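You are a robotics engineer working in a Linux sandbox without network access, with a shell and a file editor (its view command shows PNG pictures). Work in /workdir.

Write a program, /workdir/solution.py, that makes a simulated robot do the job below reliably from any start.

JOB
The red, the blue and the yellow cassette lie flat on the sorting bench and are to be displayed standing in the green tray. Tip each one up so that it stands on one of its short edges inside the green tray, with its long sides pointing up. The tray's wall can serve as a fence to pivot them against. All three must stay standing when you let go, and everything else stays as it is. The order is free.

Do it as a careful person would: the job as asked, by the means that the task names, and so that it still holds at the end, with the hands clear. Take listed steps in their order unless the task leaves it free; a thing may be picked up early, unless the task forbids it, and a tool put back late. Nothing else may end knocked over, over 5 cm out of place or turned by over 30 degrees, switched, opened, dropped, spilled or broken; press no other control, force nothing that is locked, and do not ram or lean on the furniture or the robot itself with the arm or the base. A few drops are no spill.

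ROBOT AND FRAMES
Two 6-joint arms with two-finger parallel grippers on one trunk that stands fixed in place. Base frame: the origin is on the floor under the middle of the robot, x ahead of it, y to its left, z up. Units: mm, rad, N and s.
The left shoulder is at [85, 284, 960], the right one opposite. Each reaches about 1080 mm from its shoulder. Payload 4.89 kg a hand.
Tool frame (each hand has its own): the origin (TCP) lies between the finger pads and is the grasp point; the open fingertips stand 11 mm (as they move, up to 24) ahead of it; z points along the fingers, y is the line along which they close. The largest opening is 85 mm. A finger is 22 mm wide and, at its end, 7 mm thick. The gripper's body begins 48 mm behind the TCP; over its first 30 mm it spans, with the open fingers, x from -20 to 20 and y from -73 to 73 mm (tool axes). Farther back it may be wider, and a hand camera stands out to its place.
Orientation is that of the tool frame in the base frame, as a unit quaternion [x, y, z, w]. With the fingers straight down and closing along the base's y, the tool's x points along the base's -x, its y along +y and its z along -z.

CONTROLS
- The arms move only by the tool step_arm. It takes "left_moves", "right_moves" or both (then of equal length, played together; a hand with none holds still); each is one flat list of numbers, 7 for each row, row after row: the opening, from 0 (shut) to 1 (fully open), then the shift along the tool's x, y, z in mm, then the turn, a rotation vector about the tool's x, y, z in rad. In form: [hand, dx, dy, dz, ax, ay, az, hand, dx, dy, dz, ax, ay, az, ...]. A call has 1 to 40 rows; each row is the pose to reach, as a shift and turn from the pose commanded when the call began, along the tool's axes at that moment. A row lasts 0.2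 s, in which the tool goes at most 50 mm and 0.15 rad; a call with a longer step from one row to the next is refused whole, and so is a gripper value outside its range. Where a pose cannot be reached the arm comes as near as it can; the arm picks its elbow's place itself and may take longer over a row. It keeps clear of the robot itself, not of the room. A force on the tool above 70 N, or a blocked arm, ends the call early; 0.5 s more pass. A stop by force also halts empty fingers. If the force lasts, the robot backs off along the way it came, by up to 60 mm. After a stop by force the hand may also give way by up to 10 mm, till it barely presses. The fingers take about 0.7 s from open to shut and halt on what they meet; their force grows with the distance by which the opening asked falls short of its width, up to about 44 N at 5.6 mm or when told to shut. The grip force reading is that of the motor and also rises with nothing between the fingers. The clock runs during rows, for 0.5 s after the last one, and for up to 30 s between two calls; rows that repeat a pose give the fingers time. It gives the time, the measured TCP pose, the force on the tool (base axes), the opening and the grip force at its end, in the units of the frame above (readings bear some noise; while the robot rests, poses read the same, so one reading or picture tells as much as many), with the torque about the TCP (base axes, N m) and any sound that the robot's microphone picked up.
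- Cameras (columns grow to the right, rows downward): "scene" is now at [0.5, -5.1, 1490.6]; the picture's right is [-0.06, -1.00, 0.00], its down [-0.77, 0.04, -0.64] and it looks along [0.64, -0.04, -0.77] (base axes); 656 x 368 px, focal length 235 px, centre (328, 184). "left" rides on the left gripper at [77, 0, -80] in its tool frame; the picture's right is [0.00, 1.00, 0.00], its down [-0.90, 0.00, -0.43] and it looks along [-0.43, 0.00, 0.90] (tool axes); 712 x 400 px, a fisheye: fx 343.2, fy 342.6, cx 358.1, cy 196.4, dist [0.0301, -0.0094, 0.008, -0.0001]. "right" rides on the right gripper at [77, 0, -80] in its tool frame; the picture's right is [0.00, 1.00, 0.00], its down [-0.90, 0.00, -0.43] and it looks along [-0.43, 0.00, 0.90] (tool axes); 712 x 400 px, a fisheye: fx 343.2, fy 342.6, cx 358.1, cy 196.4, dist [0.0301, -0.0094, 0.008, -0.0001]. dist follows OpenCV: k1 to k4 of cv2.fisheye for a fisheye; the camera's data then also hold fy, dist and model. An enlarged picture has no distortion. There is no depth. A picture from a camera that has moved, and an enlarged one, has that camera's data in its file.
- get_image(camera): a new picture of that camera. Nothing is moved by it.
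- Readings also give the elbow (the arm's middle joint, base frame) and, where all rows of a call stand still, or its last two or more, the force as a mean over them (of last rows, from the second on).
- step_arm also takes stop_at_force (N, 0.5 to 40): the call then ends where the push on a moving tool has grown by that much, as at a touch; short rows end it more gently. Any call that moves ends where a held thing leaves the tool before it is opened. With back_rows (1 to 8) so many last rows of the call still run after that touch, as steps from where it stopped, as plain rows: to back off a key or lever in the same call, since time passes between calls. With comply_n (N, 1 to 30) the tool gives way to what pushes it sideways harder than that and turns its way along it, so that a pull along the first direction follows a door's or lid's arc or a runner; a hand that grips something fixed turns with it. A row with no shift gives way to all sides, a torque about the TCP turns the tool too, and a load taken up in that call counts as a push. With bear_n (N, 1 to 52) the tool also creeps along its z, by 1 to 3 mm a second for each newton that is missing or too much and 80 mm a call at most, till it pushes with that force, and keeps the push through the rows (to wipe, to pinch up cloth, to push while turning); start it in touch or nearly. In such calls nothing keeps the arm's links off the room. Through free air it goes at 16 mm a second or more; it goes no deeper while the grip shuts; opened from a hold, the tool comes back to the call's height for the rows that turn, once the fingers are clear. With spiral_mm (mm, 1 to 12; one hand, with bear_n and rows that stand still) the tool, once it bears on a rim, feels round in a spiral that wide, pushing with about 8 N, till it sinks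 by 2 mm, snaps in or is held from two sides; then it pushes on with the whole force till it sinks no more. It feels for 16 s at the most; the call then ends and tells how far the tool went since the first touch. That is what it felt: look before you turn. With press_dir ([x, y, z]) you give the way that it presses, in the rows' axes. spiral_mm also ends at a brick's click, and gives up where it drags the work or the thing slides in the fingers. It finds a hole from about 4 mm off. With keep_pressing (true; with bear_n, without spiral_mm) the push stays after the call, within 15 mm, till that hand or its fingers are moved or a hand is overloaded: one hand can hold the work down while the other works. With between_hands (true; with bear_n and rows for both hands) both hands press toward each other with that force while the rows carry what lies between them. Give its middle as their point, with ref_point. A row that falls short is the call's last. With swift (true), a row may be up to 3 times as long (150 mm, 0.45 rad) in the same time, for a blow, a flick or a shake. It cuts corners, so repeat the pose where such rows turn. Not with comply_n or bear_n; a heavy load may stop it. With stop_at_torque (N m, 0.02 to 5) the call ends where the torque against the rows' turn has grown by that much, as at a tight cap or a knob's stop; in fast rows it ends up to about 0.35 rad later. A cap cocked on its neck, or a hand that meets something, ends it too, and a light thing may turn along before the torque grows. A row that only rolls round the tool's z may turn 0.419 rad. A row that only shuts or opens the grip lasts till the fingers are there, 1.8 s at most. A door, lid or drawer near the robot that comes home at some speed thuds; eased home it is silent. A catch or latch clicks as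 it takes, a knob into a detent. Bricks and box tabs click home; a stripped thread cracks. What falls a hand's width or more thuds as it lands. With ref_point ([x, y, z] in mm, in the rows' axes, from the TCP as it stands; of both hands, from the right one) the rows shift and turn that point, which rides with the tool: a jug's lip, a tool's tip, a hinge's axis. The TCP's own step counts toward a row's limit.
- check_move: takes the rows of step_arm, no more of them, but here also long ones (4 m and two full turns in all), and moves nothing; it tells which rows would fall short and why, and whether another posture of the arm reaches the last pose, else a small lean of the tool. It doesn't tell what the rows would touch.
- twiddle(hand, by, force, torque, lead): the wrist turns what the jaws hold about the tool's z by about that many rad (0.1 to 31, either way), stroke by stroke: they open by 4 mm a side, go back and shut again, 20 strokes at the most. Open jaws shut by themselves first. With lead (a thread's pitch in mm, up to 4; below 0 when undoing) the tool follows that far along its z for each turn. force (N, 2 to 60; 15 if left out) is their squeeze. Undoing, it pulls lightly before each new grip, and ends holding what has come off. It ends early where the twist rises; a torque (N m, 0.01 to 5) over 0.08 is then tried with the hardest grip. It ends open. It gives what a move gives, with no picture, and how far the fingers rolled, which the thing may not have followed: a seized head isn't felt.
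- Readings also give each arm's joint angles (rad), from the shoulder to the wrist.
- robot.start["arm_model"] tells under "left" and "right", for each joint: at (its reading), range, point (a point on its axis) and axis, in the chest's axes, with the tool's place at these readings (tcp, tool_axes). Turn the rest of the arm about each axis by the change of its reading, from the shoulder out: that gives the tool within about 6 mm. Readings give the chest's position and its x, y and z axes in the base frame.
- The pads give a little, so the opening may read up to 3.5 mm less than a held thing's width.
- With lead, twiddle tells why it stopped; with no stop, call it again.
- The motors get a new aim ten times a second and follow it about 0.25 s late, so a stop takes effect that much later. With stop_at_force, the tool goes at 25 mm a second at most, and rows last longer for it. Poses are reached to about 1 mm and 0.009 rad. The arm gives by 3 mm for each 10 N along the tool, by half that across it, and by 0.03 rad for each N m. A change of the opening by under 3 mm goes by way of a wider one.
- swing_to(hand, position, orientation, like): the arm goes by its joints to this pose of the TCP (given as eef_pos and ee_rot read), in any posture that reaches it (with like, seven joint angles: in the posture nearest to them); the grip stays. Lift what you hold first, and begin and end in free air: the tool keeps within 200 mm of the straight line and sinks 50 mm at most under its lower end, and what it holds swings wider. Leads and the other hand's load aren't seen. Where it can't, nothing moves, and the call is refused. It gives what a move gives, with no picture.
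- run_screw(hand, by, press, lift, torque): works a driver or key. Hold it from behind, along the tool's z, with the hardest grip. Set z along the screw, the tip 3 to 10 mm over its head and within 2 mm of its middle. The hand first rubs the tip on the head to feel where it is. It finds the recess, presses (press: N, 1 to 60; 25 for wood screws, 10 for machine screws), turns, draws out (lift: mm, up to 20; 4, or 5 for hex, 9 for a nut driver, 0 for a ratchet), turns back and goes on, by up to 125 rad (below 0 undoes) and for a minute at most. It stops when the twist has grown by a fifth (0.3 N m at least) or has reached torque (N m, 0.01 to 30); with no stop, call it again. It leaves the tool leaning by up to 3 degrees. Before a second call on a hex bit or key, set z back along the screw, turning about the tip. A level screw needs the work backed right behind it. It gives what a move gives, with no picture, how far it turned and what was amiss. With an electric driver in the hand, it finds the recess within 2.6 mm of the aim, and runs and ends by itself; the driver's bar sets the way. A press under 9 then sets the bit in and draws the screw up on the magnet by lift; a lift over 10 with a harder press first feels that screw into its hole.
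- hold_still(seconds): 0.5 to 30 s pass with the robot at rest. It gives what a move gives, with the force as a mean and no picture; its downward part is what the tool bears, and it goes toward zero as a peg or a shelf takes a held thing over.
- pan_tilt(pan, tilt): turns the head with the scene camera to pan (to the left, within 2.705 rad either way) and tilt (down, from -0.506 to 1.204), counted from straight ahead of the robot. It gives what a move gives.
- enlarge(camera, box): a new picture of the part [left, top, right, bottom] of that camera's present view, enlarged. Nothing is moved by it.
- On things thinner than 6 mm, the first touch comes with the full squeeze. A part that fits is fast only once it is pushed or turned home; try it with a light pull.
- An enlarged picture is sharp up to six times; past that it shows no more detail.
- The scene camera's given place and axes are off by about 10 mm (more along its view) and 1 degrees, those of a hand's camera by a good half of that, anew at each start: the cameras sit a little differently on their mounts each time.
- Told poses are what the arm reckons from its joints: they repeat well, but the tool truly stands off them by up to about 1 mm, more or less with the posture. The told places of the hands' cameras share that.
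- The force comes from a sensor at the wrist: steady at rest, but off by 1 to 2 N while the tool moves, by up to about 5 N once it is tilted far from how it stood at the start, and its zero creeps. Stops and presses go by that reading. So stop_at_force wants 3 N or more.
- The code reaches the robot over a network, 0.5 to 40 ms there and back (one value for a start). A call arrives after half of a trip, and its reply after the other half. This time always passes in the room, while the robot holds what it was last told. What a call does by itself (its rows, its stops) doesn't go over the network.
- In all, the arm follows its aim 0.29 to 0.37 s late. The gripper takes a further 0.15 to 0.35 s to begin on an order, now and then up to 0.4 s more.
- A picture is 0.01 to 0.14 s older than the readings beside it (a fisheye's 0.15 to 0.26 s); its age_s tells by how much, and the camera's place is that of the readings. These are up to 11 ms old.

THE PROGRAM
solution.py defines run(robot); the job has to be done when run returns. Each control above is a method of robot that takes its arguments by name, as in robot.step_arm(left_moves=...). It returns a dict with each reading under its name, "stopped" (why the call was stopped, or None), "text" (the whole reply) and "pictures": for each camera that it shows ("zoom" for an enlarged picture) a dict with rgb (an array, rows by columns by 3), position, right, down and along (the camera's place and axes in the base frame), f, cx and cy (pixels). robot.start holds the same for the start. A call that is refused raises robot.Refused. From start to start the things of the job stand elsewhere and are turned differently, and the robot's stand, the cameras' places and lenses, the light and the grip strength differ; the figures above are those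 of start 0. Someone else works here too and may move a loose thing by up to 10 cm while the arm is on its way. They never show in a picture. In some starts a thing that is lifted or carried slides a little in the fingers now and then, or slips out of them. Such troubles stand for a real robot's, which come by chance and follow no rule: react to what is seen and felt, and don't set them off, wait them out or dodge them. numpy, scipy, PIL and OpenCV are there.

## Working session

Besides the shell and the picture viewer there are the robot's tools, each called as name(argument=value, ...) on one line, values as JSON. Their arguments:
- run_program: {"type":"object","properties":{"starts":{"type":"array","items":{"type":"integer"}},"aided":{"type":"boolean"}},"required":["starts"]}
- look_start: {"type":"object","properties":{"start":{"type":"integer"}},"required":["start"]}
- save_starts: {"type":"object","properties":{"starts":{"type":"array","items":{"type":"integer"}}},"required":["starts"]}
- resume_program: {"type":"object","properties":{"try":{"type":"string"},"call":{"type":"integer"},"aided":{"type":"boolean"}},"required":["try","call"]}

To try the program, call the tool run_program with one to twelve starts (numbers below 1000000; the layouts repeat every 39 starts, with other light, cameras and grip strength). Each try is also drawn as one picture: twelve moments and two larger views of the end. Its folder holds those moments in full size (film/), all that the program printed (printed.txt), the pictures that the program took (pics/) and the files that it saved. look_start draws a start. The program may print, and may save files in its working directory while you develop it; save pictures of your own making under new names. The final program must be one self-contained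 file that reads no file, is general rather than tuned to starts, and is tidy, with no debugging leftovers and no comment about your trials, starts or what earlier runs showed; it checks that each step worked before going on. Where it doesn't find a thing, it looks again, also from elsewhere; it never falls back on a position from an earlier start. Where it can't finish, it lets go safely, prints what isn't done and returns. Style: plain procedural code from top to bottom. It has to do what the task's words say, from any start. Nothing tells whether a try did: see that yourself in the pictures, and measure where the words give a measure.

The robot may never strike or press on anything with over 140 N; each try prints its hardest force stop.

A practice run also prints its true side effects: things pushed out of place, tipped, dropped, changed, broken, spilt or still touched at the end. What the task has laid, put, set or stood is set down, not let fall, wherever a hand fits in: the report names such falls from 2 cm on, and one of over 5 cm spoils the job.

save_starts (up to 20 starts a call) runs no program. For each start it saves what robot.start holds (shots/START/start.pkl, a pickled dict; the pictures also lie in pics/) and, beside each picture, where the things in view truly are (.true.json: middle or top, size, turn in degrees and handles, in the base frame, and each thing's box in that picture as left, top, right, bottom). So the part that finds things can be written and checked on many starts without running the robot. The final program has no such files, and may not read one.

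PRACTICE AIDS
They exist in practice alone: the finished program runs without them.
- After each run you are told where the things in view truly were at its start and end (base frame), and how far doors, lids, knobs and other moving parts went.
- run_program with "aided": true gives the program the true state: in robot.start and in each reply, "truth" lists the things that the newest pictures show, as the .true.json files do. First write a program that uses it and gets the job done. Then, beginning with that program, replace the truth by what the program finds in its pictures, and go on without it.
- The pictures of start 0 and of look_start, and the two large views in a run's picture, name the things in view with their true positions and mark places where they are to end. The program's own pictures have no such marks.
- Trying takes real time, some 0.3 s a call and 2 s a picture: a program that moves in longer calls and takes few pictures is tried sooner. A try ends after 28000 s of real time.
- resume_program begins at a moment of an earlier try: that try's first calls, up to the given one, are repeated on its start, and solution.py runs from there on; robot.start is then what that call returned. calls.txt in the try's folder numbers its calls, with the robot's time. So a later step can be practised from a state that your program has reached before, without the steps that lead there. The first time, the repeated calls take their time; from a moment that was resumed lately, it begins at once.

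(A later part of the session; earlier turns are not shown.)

```bash
cd /workdir; ls; wc -l src/*; cat b.sh; cat src/p1.py src/p2.py
```

```text
b.sh
e1.py
e2.py
e3.py
e4.py
kin.py
lg.py
mont.py
mot.py
pics
runs
sh.py
shots
solution.py
src
st1.py
start0
t1.py
t10.py
t11.py
t12.py
t13.py
t2.py
t3.py
t4.py
t5.py
t6.py
t7.py
t7b.py
t8.py
t9.py
tbl.py
v
vis.py
x1.py
x2.py
x3.py
   61 src/dev.py
   91 src/p1.py
  345 src/p2.py
  352 src/p3.py
  321 src/p4.py
 1170 total
cat src/p1.py src/p2.py src/p3.py src/p4.py > solution.py
[ "$1" = dev ] && cat src/dev.py >> solution.py
python3 -c "import ast;ast.parse(open('solution.py').read())" && wc -l solution.py
"""Stand the three cassettes on a short edge in the green tray.

The hand cameras survey the bench for the cassettes, the tray and the height of everything else.
A cassette is gripped across its width, near one end, with a leaning hand, turned upright and set
down in the tray. One that lies out of reach or hemmed in is first slid to a better place under
the fingertips. Units: mm, rad, N. Poses are 4 x 4 matrices in the base frame.
"""
import itertools
from types import SimpleNamespace

import cv2
import numpy as np
from scipy import fft, ndimage, optimize
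from scipy.sparse import csgraph, csr_matrix
from scipy.spatial.transform import Rotation

BENCH = 800.0
TRAY_FLOOR = BENCH + 4
TRAY = np.array([113.4, 103.4, 25.0])      # half sizes at the rim
CASSETTE = np.array([50.0, 32.0, 6.0])     # half sizes; z points out of the label
COLOURS = ("red", "yellow", "blue")
SIDE = {"left": 1, "right": -1}
OPEN = 85.0
CAMERA = np.array([77.0, 0.0, -80.0])      # in the tool frame
OVER_RIM = 70.0                            # a cassette comes in this high over the tray's floor
UP = np.array([0.0, 0.0, 1.0])
GRID_ORIGIN, GRID_CELL, GRID_SHAPE = np.array([380.0, -800.0, BENCH]), 4.0, (240, 400, 72)


# ---------------------------------------------------------------- geometry

def frame(position=(0, 0, 0), turn=(0, 0, 0)):
    """Pose from a position and a rotation vector or matrix."""
    pose = np.eye(4)
    turn = np.asarray(turn, float)
    pose[:3, :3] = turn if turn.ndim == 2 else cv2.Rodrigues(turn)[0]
    pose[:3, 3] = position
    return pose


def inverse(pose):
    return np.linalg.inv(pose)


def apply(pose, points):
    return np.asarray(points, float) @ pose[:3, :3].T + pose[:3, 3]


def shifted(pose, by):
    return frame(by) @ pose


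def yaw_of(pose):
    return np.arctan2(pose[1, 0], pose[0, 0])


def turn_between(a, b):
    """Rotation vector from pose a to pose b, in a's axes."""
    return Rotation.from_matrix(a[:3, :3].T @ b[:3, :3]).as_rotvec()


def gap_between(a, b):
    """Distance and angle between two poses."""
    return np.linalg.norm(a[:3, 3] - b[:3, 3]), np.linalg.norm(turn_between(a, b))


def differ(a, b, length, angle):
    return np.any(np.greater(gap_between(a, b), (length, angle)))


def hand_pose(position, yaw, lean):
    """Fingers down, the camera's side toward yaw and lifted by lean."""
    return frame(position, UP * yaw) @ frame(turn=(0, -lean, 0)) @ frame(turn=(np.pi, 0, 0))


def fingertip(opening):
    """How far the fingertips stand ahead of the TCP."""
    return np.sqrt(57.5 ** 2 - (37 - (OPEN - opening) / 2) ** 2) - 33


def gripper_balls(opening):
    """The hand as balls (x, y, z, radius) in the tool frame; the first 16 are the finger pads."""
    tip, half = fingertip(opening), opening / 2
    balls = [(x, s * (half + 3.5), tip - z, 6) for z in (6, 15, 24, 33) for x in (-5, 5) for s in (-1, 1)]
    for s in (-1, 1):
        balls += [(0, s * (half + 14), tip - 47, 17), (0, s * (half / 2 + 35), -58, 18),
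                  (0, s * 55, -76, 19), (0, s * 20, -68, 24)]
    balls += [(82, -6, -94, 20), (82, 6, -94, 20), (55, 0, -110, 12), (-43, 0, -95, 23)]
    balls += [(0, 0, z, 39) for z in (-118, -145, -175, -205)] + [(0, 0, -242, 44), (0, 0, -270, 42)]
    return np.array(balls, float)


# ---------------------------------------------------------------- pictures

def make_view(picture, hand, tool, opening, mount):
    """A hand camera's picture with its channels and a mask of what the fingers leave free."""
    told = frame(picture["position"], np.column_stack([picture[k] for k in ("right", "down", "along")]))
    rgb = np.ascontiguousarray(picture["rgb"])
    soft = cv2.GaussianBlur(rgb.astype(np.float32), (0, 0), 0.7)
    green = (soft[..., 1] - np.maximum(soft[..., 0], soft[..., 2])) / (soft.max(-1) + 25)
    view = dict(picture, rgb=rgb, hand=hand, tool=tool, told=told, pose=told @ mount,
                channels=np.dstack([soft.max(-1), soft.min(-1), 20 + 900 * np.clip(green, 0, 0.2)]))
    free = np.zeros(rgb.shape[:2], np.uint8)
    free[3:-3, 3:-3] = 1
    rows, columns = np.indices(free.shape)
    free[np.hypot(columns - view["cx"], rows - view["cy"]) > 1.1 * view["f"]] = 0
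    balls = gripper_balls(opening)[:24]
    centres = apply(tool, balls[:, :3])
    reach = np.linalg.norm(centres - view["pose"][:3, 3], axis=1)
    for (u, v), radius in zip(project(view, centres), view["f"] * (balls[:, 3] + 6) / reach):
        cv2.circle(free, (int(u), int(v)), int(radius), 0, -1)
    view["free"] = free
    return view


def project(view, points, camera=None):
    """Pixel of each point in a fisheye view."""
    camera = view["pose"] if camera is None else camera
    x, y, z = np.moveaxis((points - camera[:3, 3]) @ camera[:3, :3], -1, 0)
    r = np.hypot(x, y) + 1e-9
    t = np.arctan2(r, z)
    k = view["dist"]
    scale = t * (1 + t ** 2 * (k[0] + t ** 2 * (k[1] + t ** 2 * (k[2] + t ** 2 * k[3])))) / r
    return np.stack([view["cx"] + view["f"] * x * scale, view["cy"] + view["fy"] * y * scale], -1) - 0.5


def sample(image, pixels):
    grid = pixels.astype(np.float32).reshape(-1, pixels.shape[-2], 2)
    values = cv2.remap(image, grid, None, cv2.INTER_LINEAR)
    return values.reshape(pixels.shape[:-1] + image.shape[2:])


def hide_box(view, pose, half):
    """Take a box out of the view's free part."""
    corners = apply(pose, np.array(list(itertools.product((-1, 0, 1), repeat=3))) * (half + 3))
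    cv2.fillConvexPoly(view["free"], cv2.convexHull(project(view, corners).astype(np.int32)), 0)


# ---------------------------------------------------------------- edge models
# A model has a row (x, y, z, nx, ny, channel) for each edge point; n points to the darker side.
# Channels: 0 brightest colour, 1 whiteness, 2 greenness.

def rectangle_edges(half_x, low, high, step, channel):
    rows = []
    for x in np.linspace(-half_x, half_x, int(2 * half_x / step) + 2)[1:-1]:
        rows += [(x, low, 0, 0, -1, channel), (x, high, 0, 0, 1, channel)]
    for y in np.linspace(low, high, int((high - low) / step) + 2)[1:-1]:
        rows += [(-half_x, y, 0, -1, 0, channel), (half_x, y, 0, 1, 0, channel)]
    return np.array(rows, float)


def label_edges():
    """Coloured label, white title strip, black window and its two white hubs."""
    rows = [*rectangle_edges(45.4, -14.5, 27.5, 4, 0), *rectangle_edges(42.6, 14.0, 25.7, 4, 1)]
    for x in np.linspace(-14, 14, 9):
        rows += [(x, -7.0, 0, 0, 1, 0), (x, 8.7, 0, 0, -1, 0)]
    for angle in np.arange(0.5, 12) * np.pi / 6:
        c, s = np.cos(angle), np.sin(angle)
        rows += [(x + 5.9 * c, 0.9 + 5.9 * s, 0, c, s, 1) for x in (-21.6, 21.6)]
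        rows.append((22.4 * np.sign(c) + 7.9 * c, 0.9 + 7.9 * s, 0, -c, -s, 0))
    return np.array(rows) + (0, 0, CASSETTE[2], 0, 0, 0)


LABEL = label_edges()
SHELL = rectangle_edges(CASSETTE[0] - 0.4, 0.3 - CASSETTE[1], CASSETTE[1] - 0.3, 3, 0) * (1, 1, 1, -1, -1, 1)
RIM = rectangle_edges(TRAY[0], -TRAY[1], TRAY[1], 10, 2) + (0, 0, TRAY[2], 0, 0, 0)


def edges_of(kind, pose, view):
    """The edges that a view can show of the "tray", or of a cassette's "label" or "shell"."""
    eye = apply(inverse(pose), view["pose"][:3, 3])
    if kind == "tray":
        return RIM[((eye[:2] - RIM[:, :2]) * RIM[:, 3:5]).sum(1) < 0]
    if kind == "label":
        return LABEL
    side_shows = ((eye[:2] - SHELL[:, :2]) * SHELL[:, 3:5]).sum(1) < 0
    return SHELL + np.outer(np.where(side_shows, -1, 1) * np.sign(eye[2]), (0, 0, CASSETTE[2] - 1, 0, 0, 0))


def seek_edges(view, pose, edges, reach):
    """Search across each model edge, up to reach pixels either way, for a step from light to dark."""
    across = np.column_stack([edges[:, 3:5], np.zeros(len(edges))])
    at = project(view, apply(pose, edges[:, :3]))
    tangent = project(view, apply(pose, edges[:, :3] + np.cross(UP, across))) - at
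    normal = tangent[:, ::-1] * (1, -1) / (np.linalg.norm(tangent, axis=1, keepdims=True) + 1e-9)
    normal *= np.sign(((project(view, apply(pose, edges[:, :3] + across)) - at) * normal).sum(1))[:, None]
    steps = np.arange(-reach - 1.5, reach + 1.6, 0.5)
    line = at[:, None] + steps[:, None] * normal[:, None]
    index = np.arange(len(edges))
    profile = sample(view["channels"], line)[index, :, edges[:, 5].astype(int)]
    fall = profile[:, :-4] - profile[:, 4:]
    best = 1 + np.argmax((fall * np.exp(-0.5 * (steps[2:-2] / reach) ** 2))[:, 1:-1], axis=1)
    before, peak, after = fall[index, best - 1], fall[index, best], fall[index, best + 1]
    offset = steps[best + 2] + 0.25 * np.clip((after - before) / np.maximum(2 * peak - before - after, 1e-6), -1, 1)
    shown = sample(view["free"], line).min(1) > 0
    found = shown & (peak > 5 + 0.06 * profile[index, best]) & (peak >= np.maximum(before, after))
    return at + offset[:, None] * normal, normal, offset, shown, found


def support(view, kind, pose):
    """Share of the model in view, and the share of that which lies on edges in the picture."""
    _, _, offset, shown, found = seek_edges(view, pose, edges_of(kind, pose, view), 3)
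    return shown.mean(), (found & (abs(offset) < (2.5 if kind == "tray" else 1.3))).sum() / max(shown.sum(), 1)


def fit_edges(sightings, spread, reaches):
    """Fit numbers x, each expected within its spread of zero, so that the models lie on the edges.

    sightings(x) lists (view, kind of model, its pose).
    """
    spread = np.asarray(spread, float)
    x = np.zeros(len(spread))
    for reach in reaches:
        matches = []
        for view, kind, pose in sightings(x):
            edges = edges_of(kind, pose, view)
            pixel, normal, _, _, found = seek_edges(view, pose, edges, reach)
            matches.append((edges[found, :3], pixel[found], normal[found]))

        def misfit(numbers):
            return np.concatenate([((project(view, apply(pose, points)) - pixel) * normal).sum(1)
                                   for (view, _, pose), (points, pixel, normal) in zip(sightings(numbers), matches)])

        error = misfit(x)
        slope = np.column_stack([(misfit(x + step) - error) * 1e3 for step in np.diag(spread * 1e-3)])
        change = np.zeros(len(x))
        for scale in np.geomspace(reach, max(0.2 * reach, 0.6), 5):
            weighted = slope.T / (1 + ((error + slope @ change) / scale) ** 2) ** 2
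            change = -np.linalg.solve(weighted @ slope + np.eye(len(x)), weighted @ error + x / spread)
        x = x + change * spread
    return x


def slid(pose, x):
    """The pose moved over a level surface by x = (dx, dy, turn about its middle)."""
    return frame(pose[:3, 3] + (x[0], x[1], 0), UP * x[2]) @ frame(turn=pose[:3, :3])


def fit_level(views, kinds, pose, reaches):
    """A thing's pose on the level surface on which it lies."""
    def sightings(x):
        return [(view, kind, slid(pose, x)) for view in views for kind in kinds]

    return slid(pose, fit_edges(sightings, (10, 10, 0.2), reaches))


def fit_free(view, kinds, pose, spread, reaches):
    """A cassette's pose with all six freedoms; spread is for shifts along and turns about its axes."""
    x = fit_edges(lambda x: [(view, kind, pose @ frame(x[:3], x[3:])) for kind in kinds], spread, reaches)
    return pose @ frame(x[:3], x[3:])


# ---------------------------------------------------------------- finding things

def lying(x, y, yaw, level):
    return frame((x, y, level + CASSETTE[2]), UP * yaw)


def match_plane(view, edges, plane, count, size=288):
    """The best poses of an edge model that lies in a plane, judged by the directions of gradients."""
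    cell = 2.5
    x, y = np.meshgrid(*[(np.arange(size) - size / 2) * cell] * 2, indexing="ij")
    pixels = project(view, apply(plane, np.dstack([x, y, np.full_like(x, edges[0, 2])])))
    free = cv2.erode(sample(view["free"], pixels), np.ones((3, 3)))
    flat = cv2.GaussianBlur(sample(view["channels"], pixels), (0, 0), 0.7)
    spectra = []
    for channel in (0, 1):
        gx, gy = np.gradient(flat[..., channel])
        field = -(gx + 1j * gy) * free / (np.hypot(gx, gy) + 2 + 0.04 * flat[..., channel])
        spectra.append(fft.fft2(field.astype(np.complex64)))
    turns = np.radians(np.arange(0, 360, 5))
    scores = []
    for turn in turns:
        cells = (edges[:, 0] + 1j * edges[:, 1]) * np.exp(1j * turn) / cell
        normals = (edges[:, 3] + 1j * edges[:, 4]) * np.exp(1j * turn)
        model = np.zeros((2, size, size), np.complex64)
        np.add.at(model, (edges[:, 5].astype(int), np.rint(cells.real).astype(int), np.rint(cells.imag).astype(int)),
                  normals / len(edges))
        scores.append(fft.ifft2((np.array(spectra) * fft.fft2(model).conj()).sum(0)).real)
    best, which = np.max(scores, 0), np.argmax(scores, 0)
    peaks = np.argwhere(best == ndimage.maximum_filter(best, 17))
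    peaks = sorted(map(tuple, peaks), key=lambda p: -best[p])[:count]
    return [plane @ frame((x[p], y[p], 0), UP * turns[which[p]]) for p in peaks if best[p] > 0.25]


def label_colour(view, pose):
    """Name of the label's colour, measured against its white strip."""
    along = np.linspace(-40, 40, 21)
    paint, white = (sample(view["rgb"], project(view, apply(pose, [(x, y, CASSETTE[2]) for x in along]))) + 1.0
                    for y in (-11, 24))
    paint = np.log(paint / np.percentile(white, 70, axis=0))
    paint = (paint - paint.mean(1, keepdims=True)).mean(0)
    hues = np.array([(0.82, -0.41, -0.41), (0.45, 0.36, -0.81), (-0.7, 0.0, 0.7)])
    return COLOURS[np.argmax(hues @ paint)]


def find_labels(views):
    """Cassettes that lie label up, each as the list of its sightings (view, pose, quality), best first."""
    groups = []
    for view in views:
        eye, along = view["pose"][:3, 3], view["pose"][:3, 2]
        middle = eye + along * (eye[2] - BENCH) / max(-along[2], 0.5)
        for pose in match_plane(view, LABEL, lying(middle[0], middle[1], 0, BENCH), 3):
            pose = fit_free(view, ["label"], pose, (5, 5, 6, 0.02, 0.02, 0.1), (4, 4, 3, 2, 2))
            shown, share = support(view, "label", pose)
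            if shown > 0.7 and share > 0.55:
                group = next((g for g in groups if not differ(g[-1][1], pose, 40, 0.15)), None)
                if group is None:
                    groups.append(group := [])
                group.append((view, pose, shown * share))
    return sorted(groups, key=lambda group: -sum(quality for _, _, quality in group))


def find_tray(views, near=None):
    """The tray's pose, searched round near or else round the largest green patch; None if unsure."""
    if near is None:
        x, y = np.mgrid[350:1300:8.0, -800:800:8.0]
        pixels = [project(v, np.dstack([x, y, np.full_like(x, BENCH + 30)])) for v in views]
        free = [sample(v["free"], p) for v, p in zip(views, pixels)]
        green = sum(f * (sample(v["channels"], p)[..., 2] > 110) for v, p, f in zip(views, pixels, free))
        patch = ndimage.uniform_filter(green / (np.sum(free, 0) + 0.5), 25)
        peak = np.unravel_index(np.argmax(patch), patch.shape)
        near, span, yaws = frame((x[peak], y[peak], BENCH + TRAY[2])), 48, np.arange(0, 180, 6)
    else:
        span, yaws = 120, np.arange(-36, 37, 6)
    views = [v for v in views if support(v, "tray", near)[0] > 0.2]
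    if not views:
        return None
    shifts = np.array(list(itertools.product(np.arange(-span, span + 1, 12.0), repeat=2))) @ np.eye(2, 3)
    guesses = []
    for yaw in np.radians(yaws):
        pose = slid(near, (0, 0, yaw))
        score = 0
        for view in views:
            edges = edges_of("tray", pose, view)[::2]
            for inset, sign in ((-9, 1), (9, -1)):
                points = apply(pose, edges[:, :3] + inset * edges[:, 3:5] @ np.eye(2, 3))
                pixels = project(view, points + shifts[:, None])
                green = sample(view["channels"], pixels)[..., 2] > 80
                score = score + sign * ((green - 0.5) * sample(view["free"], pixels)).sum(1)
        guesses.append((score.max(), shifted(pose, shifts[np.argmax(score)])))
    guess = max(guesses, key=lambda g: g[0])[1]
    fits = [fit_level(views, ["tray"], slid(guess, (0, 0, turn)), (14, 10, 6, 4, 3)) for turn in (0, np.pi / 2)]
    shares = [np.mean([support(v, "tray", pose)[1] for v in views]) for pose in fits]
    return fits[np.argmax(shares)] if max(shares) > 0.5 else None


def calibrate(groups):
    """How each hand camera sits on its mount, from lying cassettes that were seen from many sides."""
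    corners = np.array([(x, y, CASSETTE[2]) for x in (-40, 40) for y in (-14, 26)])
    places = [lying(*group[0][1][:2, 3], yaw_of(group[0][1]), BENCH) for group in groups]
    seen = [[project(view, apply(pose, corners)) for view, pose, _ in group] for group in groups]

    def mounts(x):
        return {hand: frame(5 * x[6 * i:6 * i + 3], 0.007 * x[6 * i + 3:6 * i + 6]) for i, hand in enumerate(SIDE)}

    def misfit(x):
        mount, errors = mounts(x), [x[:12]]
        for i, group in enumerate(groups):
            points = apply(slid(places[i], x[12 + 3 * i:15 + 3 * i]), corners)
            errors += [(project(view, points, view["told"] @ mount[view["hand"]]) - pixels).ravel()
                       for (view, _, _), pixels in zip(group, seen[i])]
        return np.concatenate(errors)

    return mounts(optimize.least_squares(misfit, np.zeros(12 + 3 * len(groups)), loss="soft_l1", f_scale=1.5).x)


# ---------------------------------------------------------------- heights

def stereo(first, second):
    """Depths from two views of like height, in a made-up camera that looks straight down."""
    size, focal = 640, 260.0
    eye = first["pose"][:3, 3]
    base = second["pose"][:3, 3] - eye
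    length = np.linalg.norm(base)
    right = base / length
    along = (right * right[2] - UP) / np.sqrt(1 - right[2] ** 2)
    camera = frame(eye, np.column_stack([right, np.cross(along, right), along]))
    u, v = np.meshgrid(*[(np.arange(size) - size / 2) / focal] * 2)
    rays = np.dstack([u, v, np.ones_like(u)]) @ camera[:3, :3].T
    least, count = int(focal * length / (eye[2] - BENCH)) - 8, 112
    images, masks = [], []
    for view in (first, second):
        pixels = project(view, view["pose"][:3, 3] + rays)
        images.append(cv2.copyMakeBorder(sample(view["rgb"], pixels), 0, 0, least + count, 0, cv2.BORDER_CONSTANT))
        masks.append(sample(view["free"], pixels) > 0)
    matcher = cv2.StereoSGBM_create(least, count, 5, P1=600, P2=4800, disp12MaxDiff=1, uniquenessRatio=10,
                                    speckleWindowSize=60, speckleRange=1, mode=cv2.STEREO_SGBM_MODE_HH)
    shift = matcher.compute(*images)[:, least + count:] / 16.0
    rows, columns = np.indices(shift.shape)
    good = (shift >= least) & masks[0] & masks[1][rows, np.maximum(columns - shift, 0).astype(int)]
    good &= masks[1][rows, np.maximum(columns - least - 8, 0)]
    over_bench = (shift - focal * length * rays[..., 2] / (BENCH - eye[2]))[good]
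    terms, tilt = np.dstack([u, v, np.ones_like(u)]), np.zeros(3)
    for band in (3, 2, 1, 0.6):
        on_bench = abs(over_bench - terms[good] @ tilt) < band
        tilt = np.linalg.lstsq(terms[good][on_bench], over_bench[on_bench], rcond=None)[0]
    depth = focal * length / np.maximum(shift - terms @ tilt, 1)
    return dict(camera=camera, focal=focal, depth=np.where(good, depth, np.nan).astype(np.float32),
                points=(eye + rays * depth[..., None])[good])


def raised_points(pairs):
    """Points above the bench that another pair confirms, and that no more pairs see through than confirm."""
    points = np.vstack([p["points"][p["points"][:, 2] > BENCH + 6] for p in pairs])
    agree, against = np.zeros((2, len(points)))
    for pair in pairs:
        local = apply(inverse(pair["camera"]), points)
        size = len(pair["depth"])
        u, v = np.clip(np.rint(local[:, :2] / local[:, 2:] * pair["focal"] + size / 2), 0, size - 1).astype(int).T
        beyond = pair["depth"][v, u] - local[:, 2]
        agree += abs(beyond) < 5
        against += beyond > 7
    return points[(agree >= 2) & (agree > against)]


def height_map(points):
    """Top of what stands on each cell of the bench, over the bench."""
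    cells = np.rint((points[:, :2] - GRID_ORIGIN[:2]) / GRID_CELL).astype(int)
    inside = np.all((cells >= 0) & (cells < GRID_SHAPE[:2]), axis=1)
    heights, counts = np.zeros((2, *GRID_SHAPE[:2]))
    np.maximum.at(heights, tuple(cells[inside].T), points[inside, 2] - BENCH)
    np.add.at(counts, tuple(cells[inside].T), 1)
    heights[counts < 3] = 0
    return ndimage.rank_filter(heights, -4, size=3)


def bench_map(pairs):
    """Cells that lie on the bench and not at its edge."""
    points = np.vstack([p["points"][abs(p["points"][:, 2] - BENCH) < 3] for p in pairs])
    edges = [origin + GRID_CELL * (np.arange(n + 1) - 0.5) for origin, n in zip(GRID_ORIGIN, GRID_SHAPE[:2])]
    seen = ndimage.binary_opening(np.histogram2d(points[:, 0], points[:, 1], edges)[0] >= 3, np.ones((7, 7)))
    bench = np.zeros(GRID_SHAPE[:2], np.uint8)
    cv2.fillConvexPoly(bench, cv2.convexHull(np.argwhere(seen)[:, ::-1].astype(np.int32)), 1)
    return ndimage.binary_erosion(bench, iterations=5)
```

```bash
cd /workdir; cat src/p3.py
```

```text
# ---------------------------------------------------------------- the arms

UPPER_ARM, FOREARM, WRIST_OFFSET, WRIST_LINK, HAND_LENGTH = 425.0, 392.0, 134.0, 100.0, 242.0
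JOINT_LOW = np.array([-2.9, -1.6, 0.0, -1.1, 0.4, -2.95])
JOINT_HIGH = np.array([2.9, 1.9, 2.7, 4.6, 2.75, 2.95])


def dot(a, b):
    return (a * b).sum(-1)


def arm_chain(hand, joints):
    """Tool poses, and balls round the forearm and wrist, for arrays of joint angles."""
    s, q = SIDE[hand], joints[..., None]
    ahead = np.cos(q[..., 0, :]) * (1, 0, 0) - s * np.sin(q[..., 0, :]) * (0, 1, 0)
    across = np.cross(UP, ahead)
    upper, fore, link = (ahead * np.sin(a) + UP * np.cos(a) for a in (
        q[..., 1, :], q[..., 1, :] + q[..., 2, :], q[..., 1, :] + q[..., 2, :] - q[..., 3, :] + np.pi / 2))
    elbow = (60, 420 * s, 960) + UPPER_ARM * upper
    first = elbow + FOREARM * fore
    second = first - s * WRIST_OFFSET * across
    z = np.cross(across, link) * np.sin(q[..., 4, :]) - s * across * np.cos(q[..., 4, :])
    x = s * np.cross(z, link) * np.sin(q[..., 5, :]) - link * np.cos(q[..., 5, :])
    poses = np.zeros(joints.shape[:-1] + (4, 4))
    poses[..., :3, :] = np.stack([x, np.cross(z, x), z, second + WRIST_LINK * link + HAND_LENGTH * z], -1)
    poses[..., 3, 3] = 1
    centres = [first - length * fore for length in (0, 60, 120, 190)]
    centres += [first + s * 20 * across, (first + second) / 2, second - 25 * link, second + 35 * link]
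    return poses, np.stack(centres, -2)


def arm_joints(hand, poses):
    """Joint angles for arrays of tool poses, and the slack in mm: below zero, out of reach."""
    s, x, z = SIDE[hand], poses[..., :3, 0], poses[..., :3, 2]
    wrist = poses[..., :3, 3] - HAND_LENGTH * z - (60, 420 * s, 960)
    radius = np.maximum(np.hypot(wrist[..., 0], wrist[..., 1]), WRIST_OFFSET)
    heading = np.arctan2(wrist[..., 1], wrist[..., 0]) + s * np.arcsin(WRIST_OFFSET / radius)
    ahead = np.stack([np.cos(heading), np.sin(heading), 0 * heading], -1)
    across = np.cross(UP, ahead)
    link = np.cross(z, across)
    sine = np.linalg.norm(link, axis=-1) + 1e-9
    link /= sine[..., None]
    out, high = dot(wrist - WRIST_LINK * link, ahead), (wrist - WRIST_LINK * link)[..., 2]
    span = np.hypot(out, high)
    elbow = np.arccos(np.clip((span ** 2 - UPPER_ARM ** 2 - FOREARM ** 2) / (2 * UPPER_ARM * FOREARM), -1, 1))
    shoulder = np.arctan2(out, high) - np.arctan2(FOREARM * np.sin(elbow), UPPER_ARM + FOREARM * np.cos(elbow))
    joints = np.stack([-s * heading, shoulder, elbow, shoulder + elbow + np.arctan2(link[..., 2], dot(link, ahead)),
                       np.arctan2(sine, -s * dot(z, across)),
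                       s * np.arctan2(dot(x, np.cross(z, link)), -dot(x, link))], -1)
    in_range = 100 * np.minimum(joints - JOINT_LOW, JOINT_HIGH - joints).min(-1)
    own_side = np.minimum(wrist[..., 0] - 220, s * wrist[..., 1] + 620)
    return joints, np.min([UPPER_ARM + FOREARM - 7 - span, in_range, own_side], axis=0)


# ---------------------------------------------------------------- room to move

CASSETTE_BALLS = np.array([(x, y, 0, 6) for x in np.linspace(-45, 45, 6) for y in np.linspace(-27, 27, 4)])


def ball_centres(poses, balls):
    return np.einsum("...ij,bj->...bi", poses[..., :3, :3], balls[:, :3]) + poses[..., None, :3, 3]


def grid_cells(points):
    cells = np.rint((points - GRID_ORIGIN) / GRID_CELL).astype(int)
    return tuple(np.moveaxis(np.clip(cells, 0, np.array(GRID_SHAPE) - 1), -1, 0))


def box_distance(points, pose, half):
    outside = abs(apply(inverse(pose), points)) - half
    return np.linalg.norm(np.maximum(outside, 0), axis=-1) + np.minimum(outside.max(-1), 0)


def distance_field(heights, boxes):
    """Distance from each grid point to the clutter, leaving out the boxes (pose, half sizes) and thin specks."""
    cells = np.argwhere(GRID_CELL * np.arange(GRID_SHAPE[2]) < heights[..., None])
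    for pose, half in boxes:
        cells = cells[box_distance(GRID_ORIGIN + GRID_CELL * cells, pose, half) > 11]
    solid = np.zeros(GRID_SHAPE, bool)
    solid[tuple(cells.T)] = True
    wide, bulky = (ndimage.binary_opening(solid.any(2), np.ones((size, size))) for size in (2, 6))
    solid &= np.where(heights < 15, bulky, wide)[..., None]
    return (ndimage.distance_transform_edt(~solid) * GRID_CELL).astype(np.float32)


def distance(job, points, without):
    """Distance from points to the clutter, the tray's walls and all cassettes but one."""
    local = abs(apply(inverse(job.tray), points)) - TRAY
    rim = np.hypot(*np.moveaxis(np.maximum(local[..., :2], 0), -1, 0)) + np.minimum(local[..., :2].max(-1), 0)
    wall = np.hypot(np.maximum(abs(rim + 3.7) - 3.7, 0), np.maximum(local[..., 2], 0))
    nearest = np.minimum(job.field[grid_cells(points)] + np.maximum(points[..., 2] - BENCH - 284, 0), wall)
    for colour, pose in job.cassettes.items():
        if colour != without:
            nearest = np.minimum(nearest, box_distance(points, pose, CASSETTE))
    return nearest


def cassette_room(job, poses, colour):
    return distance(job, ball_centres(poses, CASSETTE_BALLS), colour).min(-1) - CASSETTE[2]


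def arm_room(job, hand, poses, opening, colour=None):
    """Free room round the hand and arm at these tool poses; under -20 where out of reach."""
    joints, slack = arm_joints(hand, poses)
    room = slack - 20
    within = slack >= 0
    balls = gripper_balls(opening)
    arm = arm_chain(hand, joints[within])[1]
    centres = np.concatenate([ball_centres(poses[within], balls), arm], -2)
    radii = np.concatenate([balls[:, 3], np.full(arm.shape[-2], 54.0)])
    over_bench = centres[..., 2] - BENCH + np.where(np.arange(len(radii)) < 16, 25, 0)
    room[within] = np.maximum((np.minimum(distance(job, centres, colour), over_bench) - radii).min(-1), -20)
    return room


# ---------------------------------------------------------------- plans

def raised(hand, pose, by):
    """The tool pose lifted, and drawn toward the shoulder as far as the arm's reach calls for."""
    inward = (60, 420 * SIDE[hand], pose[2, 3]) - pose[:3, 3]
    options = np.array([shifted(pose, by * UP + share * inward) for share in np.linspace(0, 0.3, 31)])
    return options[np.argmax(arm_joints(hand, options)[1] >= 3)]


def plan_path(job, hand, goal):
    """Poses of the empty hand along the lowest way through joint space that keeps clear, and its room."""
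    start = tool_pose(job, hand)
    best = None, -np.inf, None
    for height in (0, 930, 970, 1010, 1060, 1120):
        lifted = [raised(hand, pose, height - pose[2, 3]) for pose in (start, goal) if pose[2, 3] < height]
        stops = arm_joints(hand, np.array([start, *lifted, goal]))[0]
        poses = arm_chain(hand, np.vstack([np.linspace(a, b, 60) for a, b in zip(stops, stops[1:])]))[0]
        room = np.minimum(arm_room(job, hand, poses, job.opening[hand]), poses[:, 2, 3] - BENCH - 60)
        from_ends = np.minimum(*(np.linalg.norm(poses[:, :3, 3] - p[:3, 3], axis=1) for p in (start, goal)))
        spare = (room - np.minimum(min(room[0], room[-1]) - 4 + 0.2 * from_ends, 28)).min()
        if spare > best[1]:
            best = poses, spare, room.min()
        if spare >= 0:
            break
    return best[0], best[2]


def tip_pose(x, height, yaw, lean, opening):
    """The leaning hand whose fingertips' lowest edge is at (x, 0, height)."""
    return hand_pose((x, 0, height), yaw, lean) @ frame((11 * np.sign(lean), 0, -fingertip(opening)))


def grasp_choices(leans, insets):
    """Tool poses in a cassette's frame that grip it across its width, by end, and a cost for each."""
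    ways = list(itertools.product(leans, insets))
    choices = [[frame(turn=UP * end) @ tip_pose(-inset, 1.3 - CASSETTE[2], 0, np.radians(lean), 2 * CASSETTE[1])
                for lean, inset in ways] for end in (0, np.pi)]
    return np.array(choices), np.array([0.3 * abs(lean - 45) + 0.25 * abs(inset - 24) for lean, inset in ways])


def hover_over(tools):
    """The tool drawn back and up."""
    hover = tools.copy()
    hover[..., :3, 3] += 45 * UP - 25 * tools[..., :3, 2]
    return hover


def grasp_room(job, hand, tools, colour):
    return np.minimum(arm_room(job, hand, tools, OPEN, colour), arm_room(job, hand, hover_over(tools), OPEN, colour))


def gripped(held):
    """Where the closing fingers put a cassette: square to them and midway between them."""
    y = np.array([0.0, np.sign(held[1, 1]), 0.0])
    z = held[:3, 2] * (1, 0, 1) / np.hypot(held[0, 2], held[2, 2])
    return frame(held[:3, 3] * (1, 0, 1), np.column_stack([np.cross(y, z), y, z]))


def facing_hand(held):
    """The half turn, if any, that points a held cassette's x to its free end and its z to the hand."""
    x, _, z = np.sign(apply(inverse(held), (0, 0, -100)))
    return np.diag([-x, -x * z, z, 1])


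def tipped(held, edge, heading, pitch):
    """Poses of a held cassette that is tipped up by pitch about the lower edge of its free end."""
    edge, heading, pitch = np.reshape(edge, (-1, 3)), np.ravel(heading), np.ravel(pitch)
    poses = np.tile(np.eye(4), (len(edge), 1, 1))
    poses[:, :3, :3] = Rotation.from_euler("ZY", np.column_stack([heading, pitch])).as_matrix()
    poses[:, :3, 3] = edge
    return poses @ frame(CASSETTE * (-1, 0, 1)) @ facing_hand(held)


def tipping(held, pose):
    """The edge, heading and pitch that tipped() takes to come closest to a pose."""
    pose = pose @ facing_hand(held)
    return apply(pose, CASSETTE * (1, 0, -1)), np.arctan2(-pose[0, 1], pose[1, 1]), np.arctan2(-pose[2, 0], pose[2, 2])


def stands_in_tray(job, pose):
    return (abs(pose[2, 0]) > np.cos(np.radians(6)) and abs(pose[2, 3] - TRAY_FLOOR - CASSETTE[0]) < 8
            and np.all(abs(apply(inverse(job.tray), pose[:3, 3]))[:2] < TRAY[:2] - 10))


def plan_stand(job, hand, held, colour):
    """The best place to stand a held cassette, and its room. The tray fills from the back."""
    done = sum(stands_in_tray(job, pose) for other, pose in job.cassettes.items() if other != colour)
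    away = (yaw_of(job.tray) + np.pi / 4) % (np.pi / 2) - np.pi / 4
    places, costs = [], []
    for turn in np.radians(np.arange(-180, 180, 15)):
        stand = tipped(held, TRAY_FLOOR * UP, away + np.pi + turn, np.pi / 2)[0]
        for x, y in itertools.product(np.linspace(-72, 72, 9), np.linspace(-72, 72, 9)):
            places.append(stand.copy())
            places[-1][:2, 3] = job.tray[:2, 3] + (x * np.cos(away) - y * np.sin(away), x * np.sin(away) + y * np.cos(away))
            costs.append(0.25 * abs(x - 54 + 54 * done) + 0.08 * abs(y - 36 * (-1) ** done) + 8 * abs(turn))
    places = np.array(places)
    tools = places @ inverse(held)
    room = np.minimum(grasp_room(job, hand, tools, colour), cassette_room(job, places, colour) - 5)
    room = np.minimum(room, arm_room(job, hand, shifted(tools, OVER_RIM * UP), OPEN, colour))
    best = np.argmax(np.minimum(room, 20) + 3 * np.minimum(room, 8) - costs)
    return places[best], room[best]


def plan_carry(job, hand, colour, held, start, goal):
    """Tool poses that take a held cassette from start to upright at goal, their least room and their cost.

    The pads barely overlap a flat cassette, so it is tipped up as early and as low as reach and room allow.
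    The search runs over the distance gone, the height, the pitch and the heading.
    """
    (edge, heading, pitch), (last_edge, last_heading, _) = tipping(held, start), tipping(held, goal)
    turn = (last_heading - heading) % (2 * np.pi)
    shares = np.linspace(0, 1, int(np.linalg.norm(last_edge[:2] - edge[:2]) / 35) + 2)
    heights = np.union1d(edge[2] + 1.5, last_edge[2] + np.array([-50, -25, 0, 28, 58, 90]))
    pitches = np.linspace(pitch, np.pi / 2, int(abs(np.pi / 2 - pitch) / 0.265) + 2)
    turns = [np.linspace(a, b, int((b - a) / 0.38) + 1, endpoint=False) for a, b in ((0, turn), (turn, 2 * np.pi))]
    share, height, pitch, heading = np.meshgrid(shares, heights, pitches, heading + np.hstack(turns), indexing="ij")
    edges = edge + share[..., None] * (last_edge - edge)
    edges[..., 2] = height
    poses = tipped(held, edges, heading, pitch)
    tools = poses @ inverse(held)
    nodes = np.arange(len(poses)).reshape(share.shape)

    lowest = poses[:, 2, 3] - abs(poses[:, 2, :3]) @ CASSETTE - BENCH
    on_the_spot = np.isin(nodes, nodes[0, ..., 0]).ravel()
    room = np.minimum(arm_room(job, hand, tools, 2 * CASSETTE[1], colour), cassette_room(job, poses, colour))
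    room = np.minimum(room, np.where(on_the_spot & (lowest > -1), 30, 2 * lowest + 8))
    below = poses[:, :3, 3] * (1, 1, 0) + (BENCH + 8) * UP
    over_things = np.minimum(distance(job, below, colour), box_distance(below, job.tray, TRAY)) < 45
    risk = (0.1 + np.cos(pitch.ravel()) ** 2) * (1 + np.maximum(lowest, 0) / 40 * (1 + 2 * over_things))
    cost = risk + 0.01 * np.maximum(24 - room, 0) ** 2 + np.maximum(7 - room, 0) ** 2

    here, there = [], []
    for step in itertools.product((-1, 0, 1), repeat=4):
        if step > (0, 0, 0, 0):
            inside = tuple(slice(max(-d, 0), n - max(d, 0)) for d, n in zip(step[:3], nodes.shape))
            here.append(nodes[inside].ravel())
            there.append(np.roll(nodes, np.negative(step), (0, 1, 2, 3))[inside].ravel())
    here, there = np.hstack(here), np.hstack(there)
    wrist = arm_joints(hand, tools)[0][:, 5]
    seconds = 0.02 + np.hypot(np.linalg.norm(tools[here, :3, 3] - tools[there, :3, 3], axis=1) / 175,
                              np.linalg.norm(tools[here, :3, :3] - tools[there, :3, :3], axis=(1, 2)))
    weights = seconds * (cost[here] + cost[there]) / 2 + 1e5 * (abs(wrist[here] - wrist[there]) > 2)
    first = nodes[0, np.searchsorted(heights, edge[2] + 1.5), 0, 0]
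    totals, before = csgraph.dijkstra(csr_matrix((weights, (here, there)), (len(poses),) * 2), False, first, True)
    way = [nodes[-1, np.searchsorted(heights, last_edge[2]), -1, len(turns[0])]]
    while way[-1] != first:
        way.append(before[way[-1]])
    return tools[way[::-1]], room[way[:-1]].min(), totals[way[0]]


def plan_grasp(job, colour):
    """The hand and tool pose that serve best for the grasp, the carry and the tray, and the least room of these."""
    pose = job.cassettes[colour]
    choices, costs = grasp_choices((25, 30, 35, 40, 45, 50), (15, 24, 31))
    options = []
    for hand, tools in itertools.product(SIDE, pose @ choices):
        room = grasp_room(job, hand, tools, colour)
        score = np.minimum(room, 20) + 3 * np.minimum(room, 8) - costs + 0.01 * SIDE[hand] * pose[1, 3]
        for failed_hand, failed in job.failed:
            score -= 15 * (failed_hand == hand) * (abs(tools - failed)[:, :3].max((1, 2)) < 8)
        best = np.argmax(score)
        options.append((score[best], hand, tools[best], room[best]))
    best = (-np.inf, None, None, None)
    for score, hand, tool, room in sorted(options, key=lambda option: -option[0]):
        if score > best[0] and room > -5:
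            held = inverse(tool) @ pose
            place, in_tray = plan_stand(job, hand, held, colour)
            _, on_the_way, cost = plan_carry(job, hand, colour, held, pose, shifted(place, OVER_RIM * UP))
            score -= 0.5 * max(15 - in_tray, 0) + 3 * max(8 - in_tray, 0) + 1.5 * cost
            room = min(room, in_tray + 4, on_the_way + 4)
        elif best[1]:
            continue
        if score > best[0]:
            best = score, hand, tool, room
    return best[1:]


def slide_ways(job, colour):
    """Straight and bowed ways along which a lying cassette can slide, the turn on each, and what each gains."""
    pose = job.cassettes[colour]
    steps, share = np.arange(-150, 151, 25), np.linspace(0, 1, 9)[:, None]
    moves = np.array([share * (x, y, turn) + bow * share * (1 - share) * (-y, x, 0) for x in steps for y in steps
                      for turn in np.radians(np.arange(-60, 61, 15)) for bow in (0, -0.6, 0.6)
                      if np.hypot(x, y) <= 150 and (not bow or np.hypot(x, y) > 60)])
    ways = np.zeros(moves.shape[:2] + (4, 4)) + pose
    ways[..., :2, 3] += moves[..., :2]
    ways[..., :3, :3] = (Rotation.from_rotvec(moves.reshape(-1, 3) * UP).as_matrix() @ pose[:3, :3]).reshape(-1, 9, 3, 3)
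    room = cassette_room(job, ways, colour)
    on_bench = job.bench[grid_cells(ball_centres(ways[:, -1], CASSETTE_BALLS))[:2]].all(-1)
    stays = ~moves.any((1, 2))
    free = stays | on_bench & (room.min(1) >= np.minimum(room[:, 0] - 2, 8))
    moves, ways, room = moves[free], ways[free], room[free]
    choices, costs = grasp_choices((30, 38, 45), (24,))
    gain = np.max([np.minimum(grasp_room(job, hand, ways[:, -1, None, None] @ choices, colour), 25) - costs
                   for hand in SIDE], axis=(0, 2, 3))
    gain -= 3 * np.maximum(12 - cassette_room(job, shifted(ways[:, -1], 30 * UP), colour), 0)
    length = np.linalg.norm(np.diff(moves[..., :2], axis=1), axis=2).sum(1)
    effort = 0.04 * length + 2 * abs(moves[:, -1, 2]) + 0.2 * np.maximum(20 - room[:, 3:].min(1), 0)
    return ways, moves[:, -1, 2], gain - gain[stays[free]] - effort


def press_choices(opening, spots):
    """Tool poses in a lying cassette's frame that have both fingertips on its upper face."""
    presses = np.array([frame((*spot, 0)) @ tip_pose(0, CASSETTE[2], np.radians(yaw), np.radians(lean), opening)
                        for spot in spots for yaw in range(0, 360, 10) for lean in (-40, -30, -12, 12, 25, 35, 45, 52)])
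    middle = presses[:, :3, 3] + fingertip(opening) * presses[:, :3, 2]
    middle -= 11 * np.sign(presses[:, 2, :1]) * presses[:, :3, 0]
    spread = abs(presses[:, :2, 1]) * (opening / 2 + 3.5)
    return presses[np.all(abs(middle[:, :2]) + spread < CASSETTE[:2] - 6, axis=1)]


def plan_slide(job, colour):
    """A stroke that leaves a cassette easier to grasp: hand, opening, tool poses, its end pose; or None.

    Only widely set fingertips can turn it.
    """
    ways, turns, gains = slide_ways(job, colour)
    best, best_score = None, 2
    for opening, along in ((70, [0]), (20, [0, -15, 15, -28, 28])):
        presses = press_choices(opening, [(x, 0) for x in along] + [(0, -12), (0, 12)])
        for hand in SIDE:
            tools = ways[0, 0] @ presses
            usable = presses[np.minimum(*(arm_room(job, hand, t, opening, colour) for t in (tools, hover_over(tools)))) > 6]
            for i in np.argsort(-gains):
                if gains[i] <= best_score or not len(usable):
                    break
                if turns[i] and opening < 70:
                    continue
                strokes = ways[i] @ usable[:, None]
                with_lift = np.concatenate([strokes, hover_over(strokes[:, -1:])], 1)
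                room = arm_room(job, hand, with_lift, opening, colour).min(1)
                score = gains[i] - 0.6 * np.maximum(22 - room, 0) - 0.05 * np.linalg.norm(usable[:, :2, 3], axis=1)
                k = np.argmax(np.where(room > 6, score, -np.inf))
                if room[k] > 6 and score[k] > best_score:
                    best, best_score = (hand, opening, strokes[k], ways[i, -1]), score[k]
    return best
```

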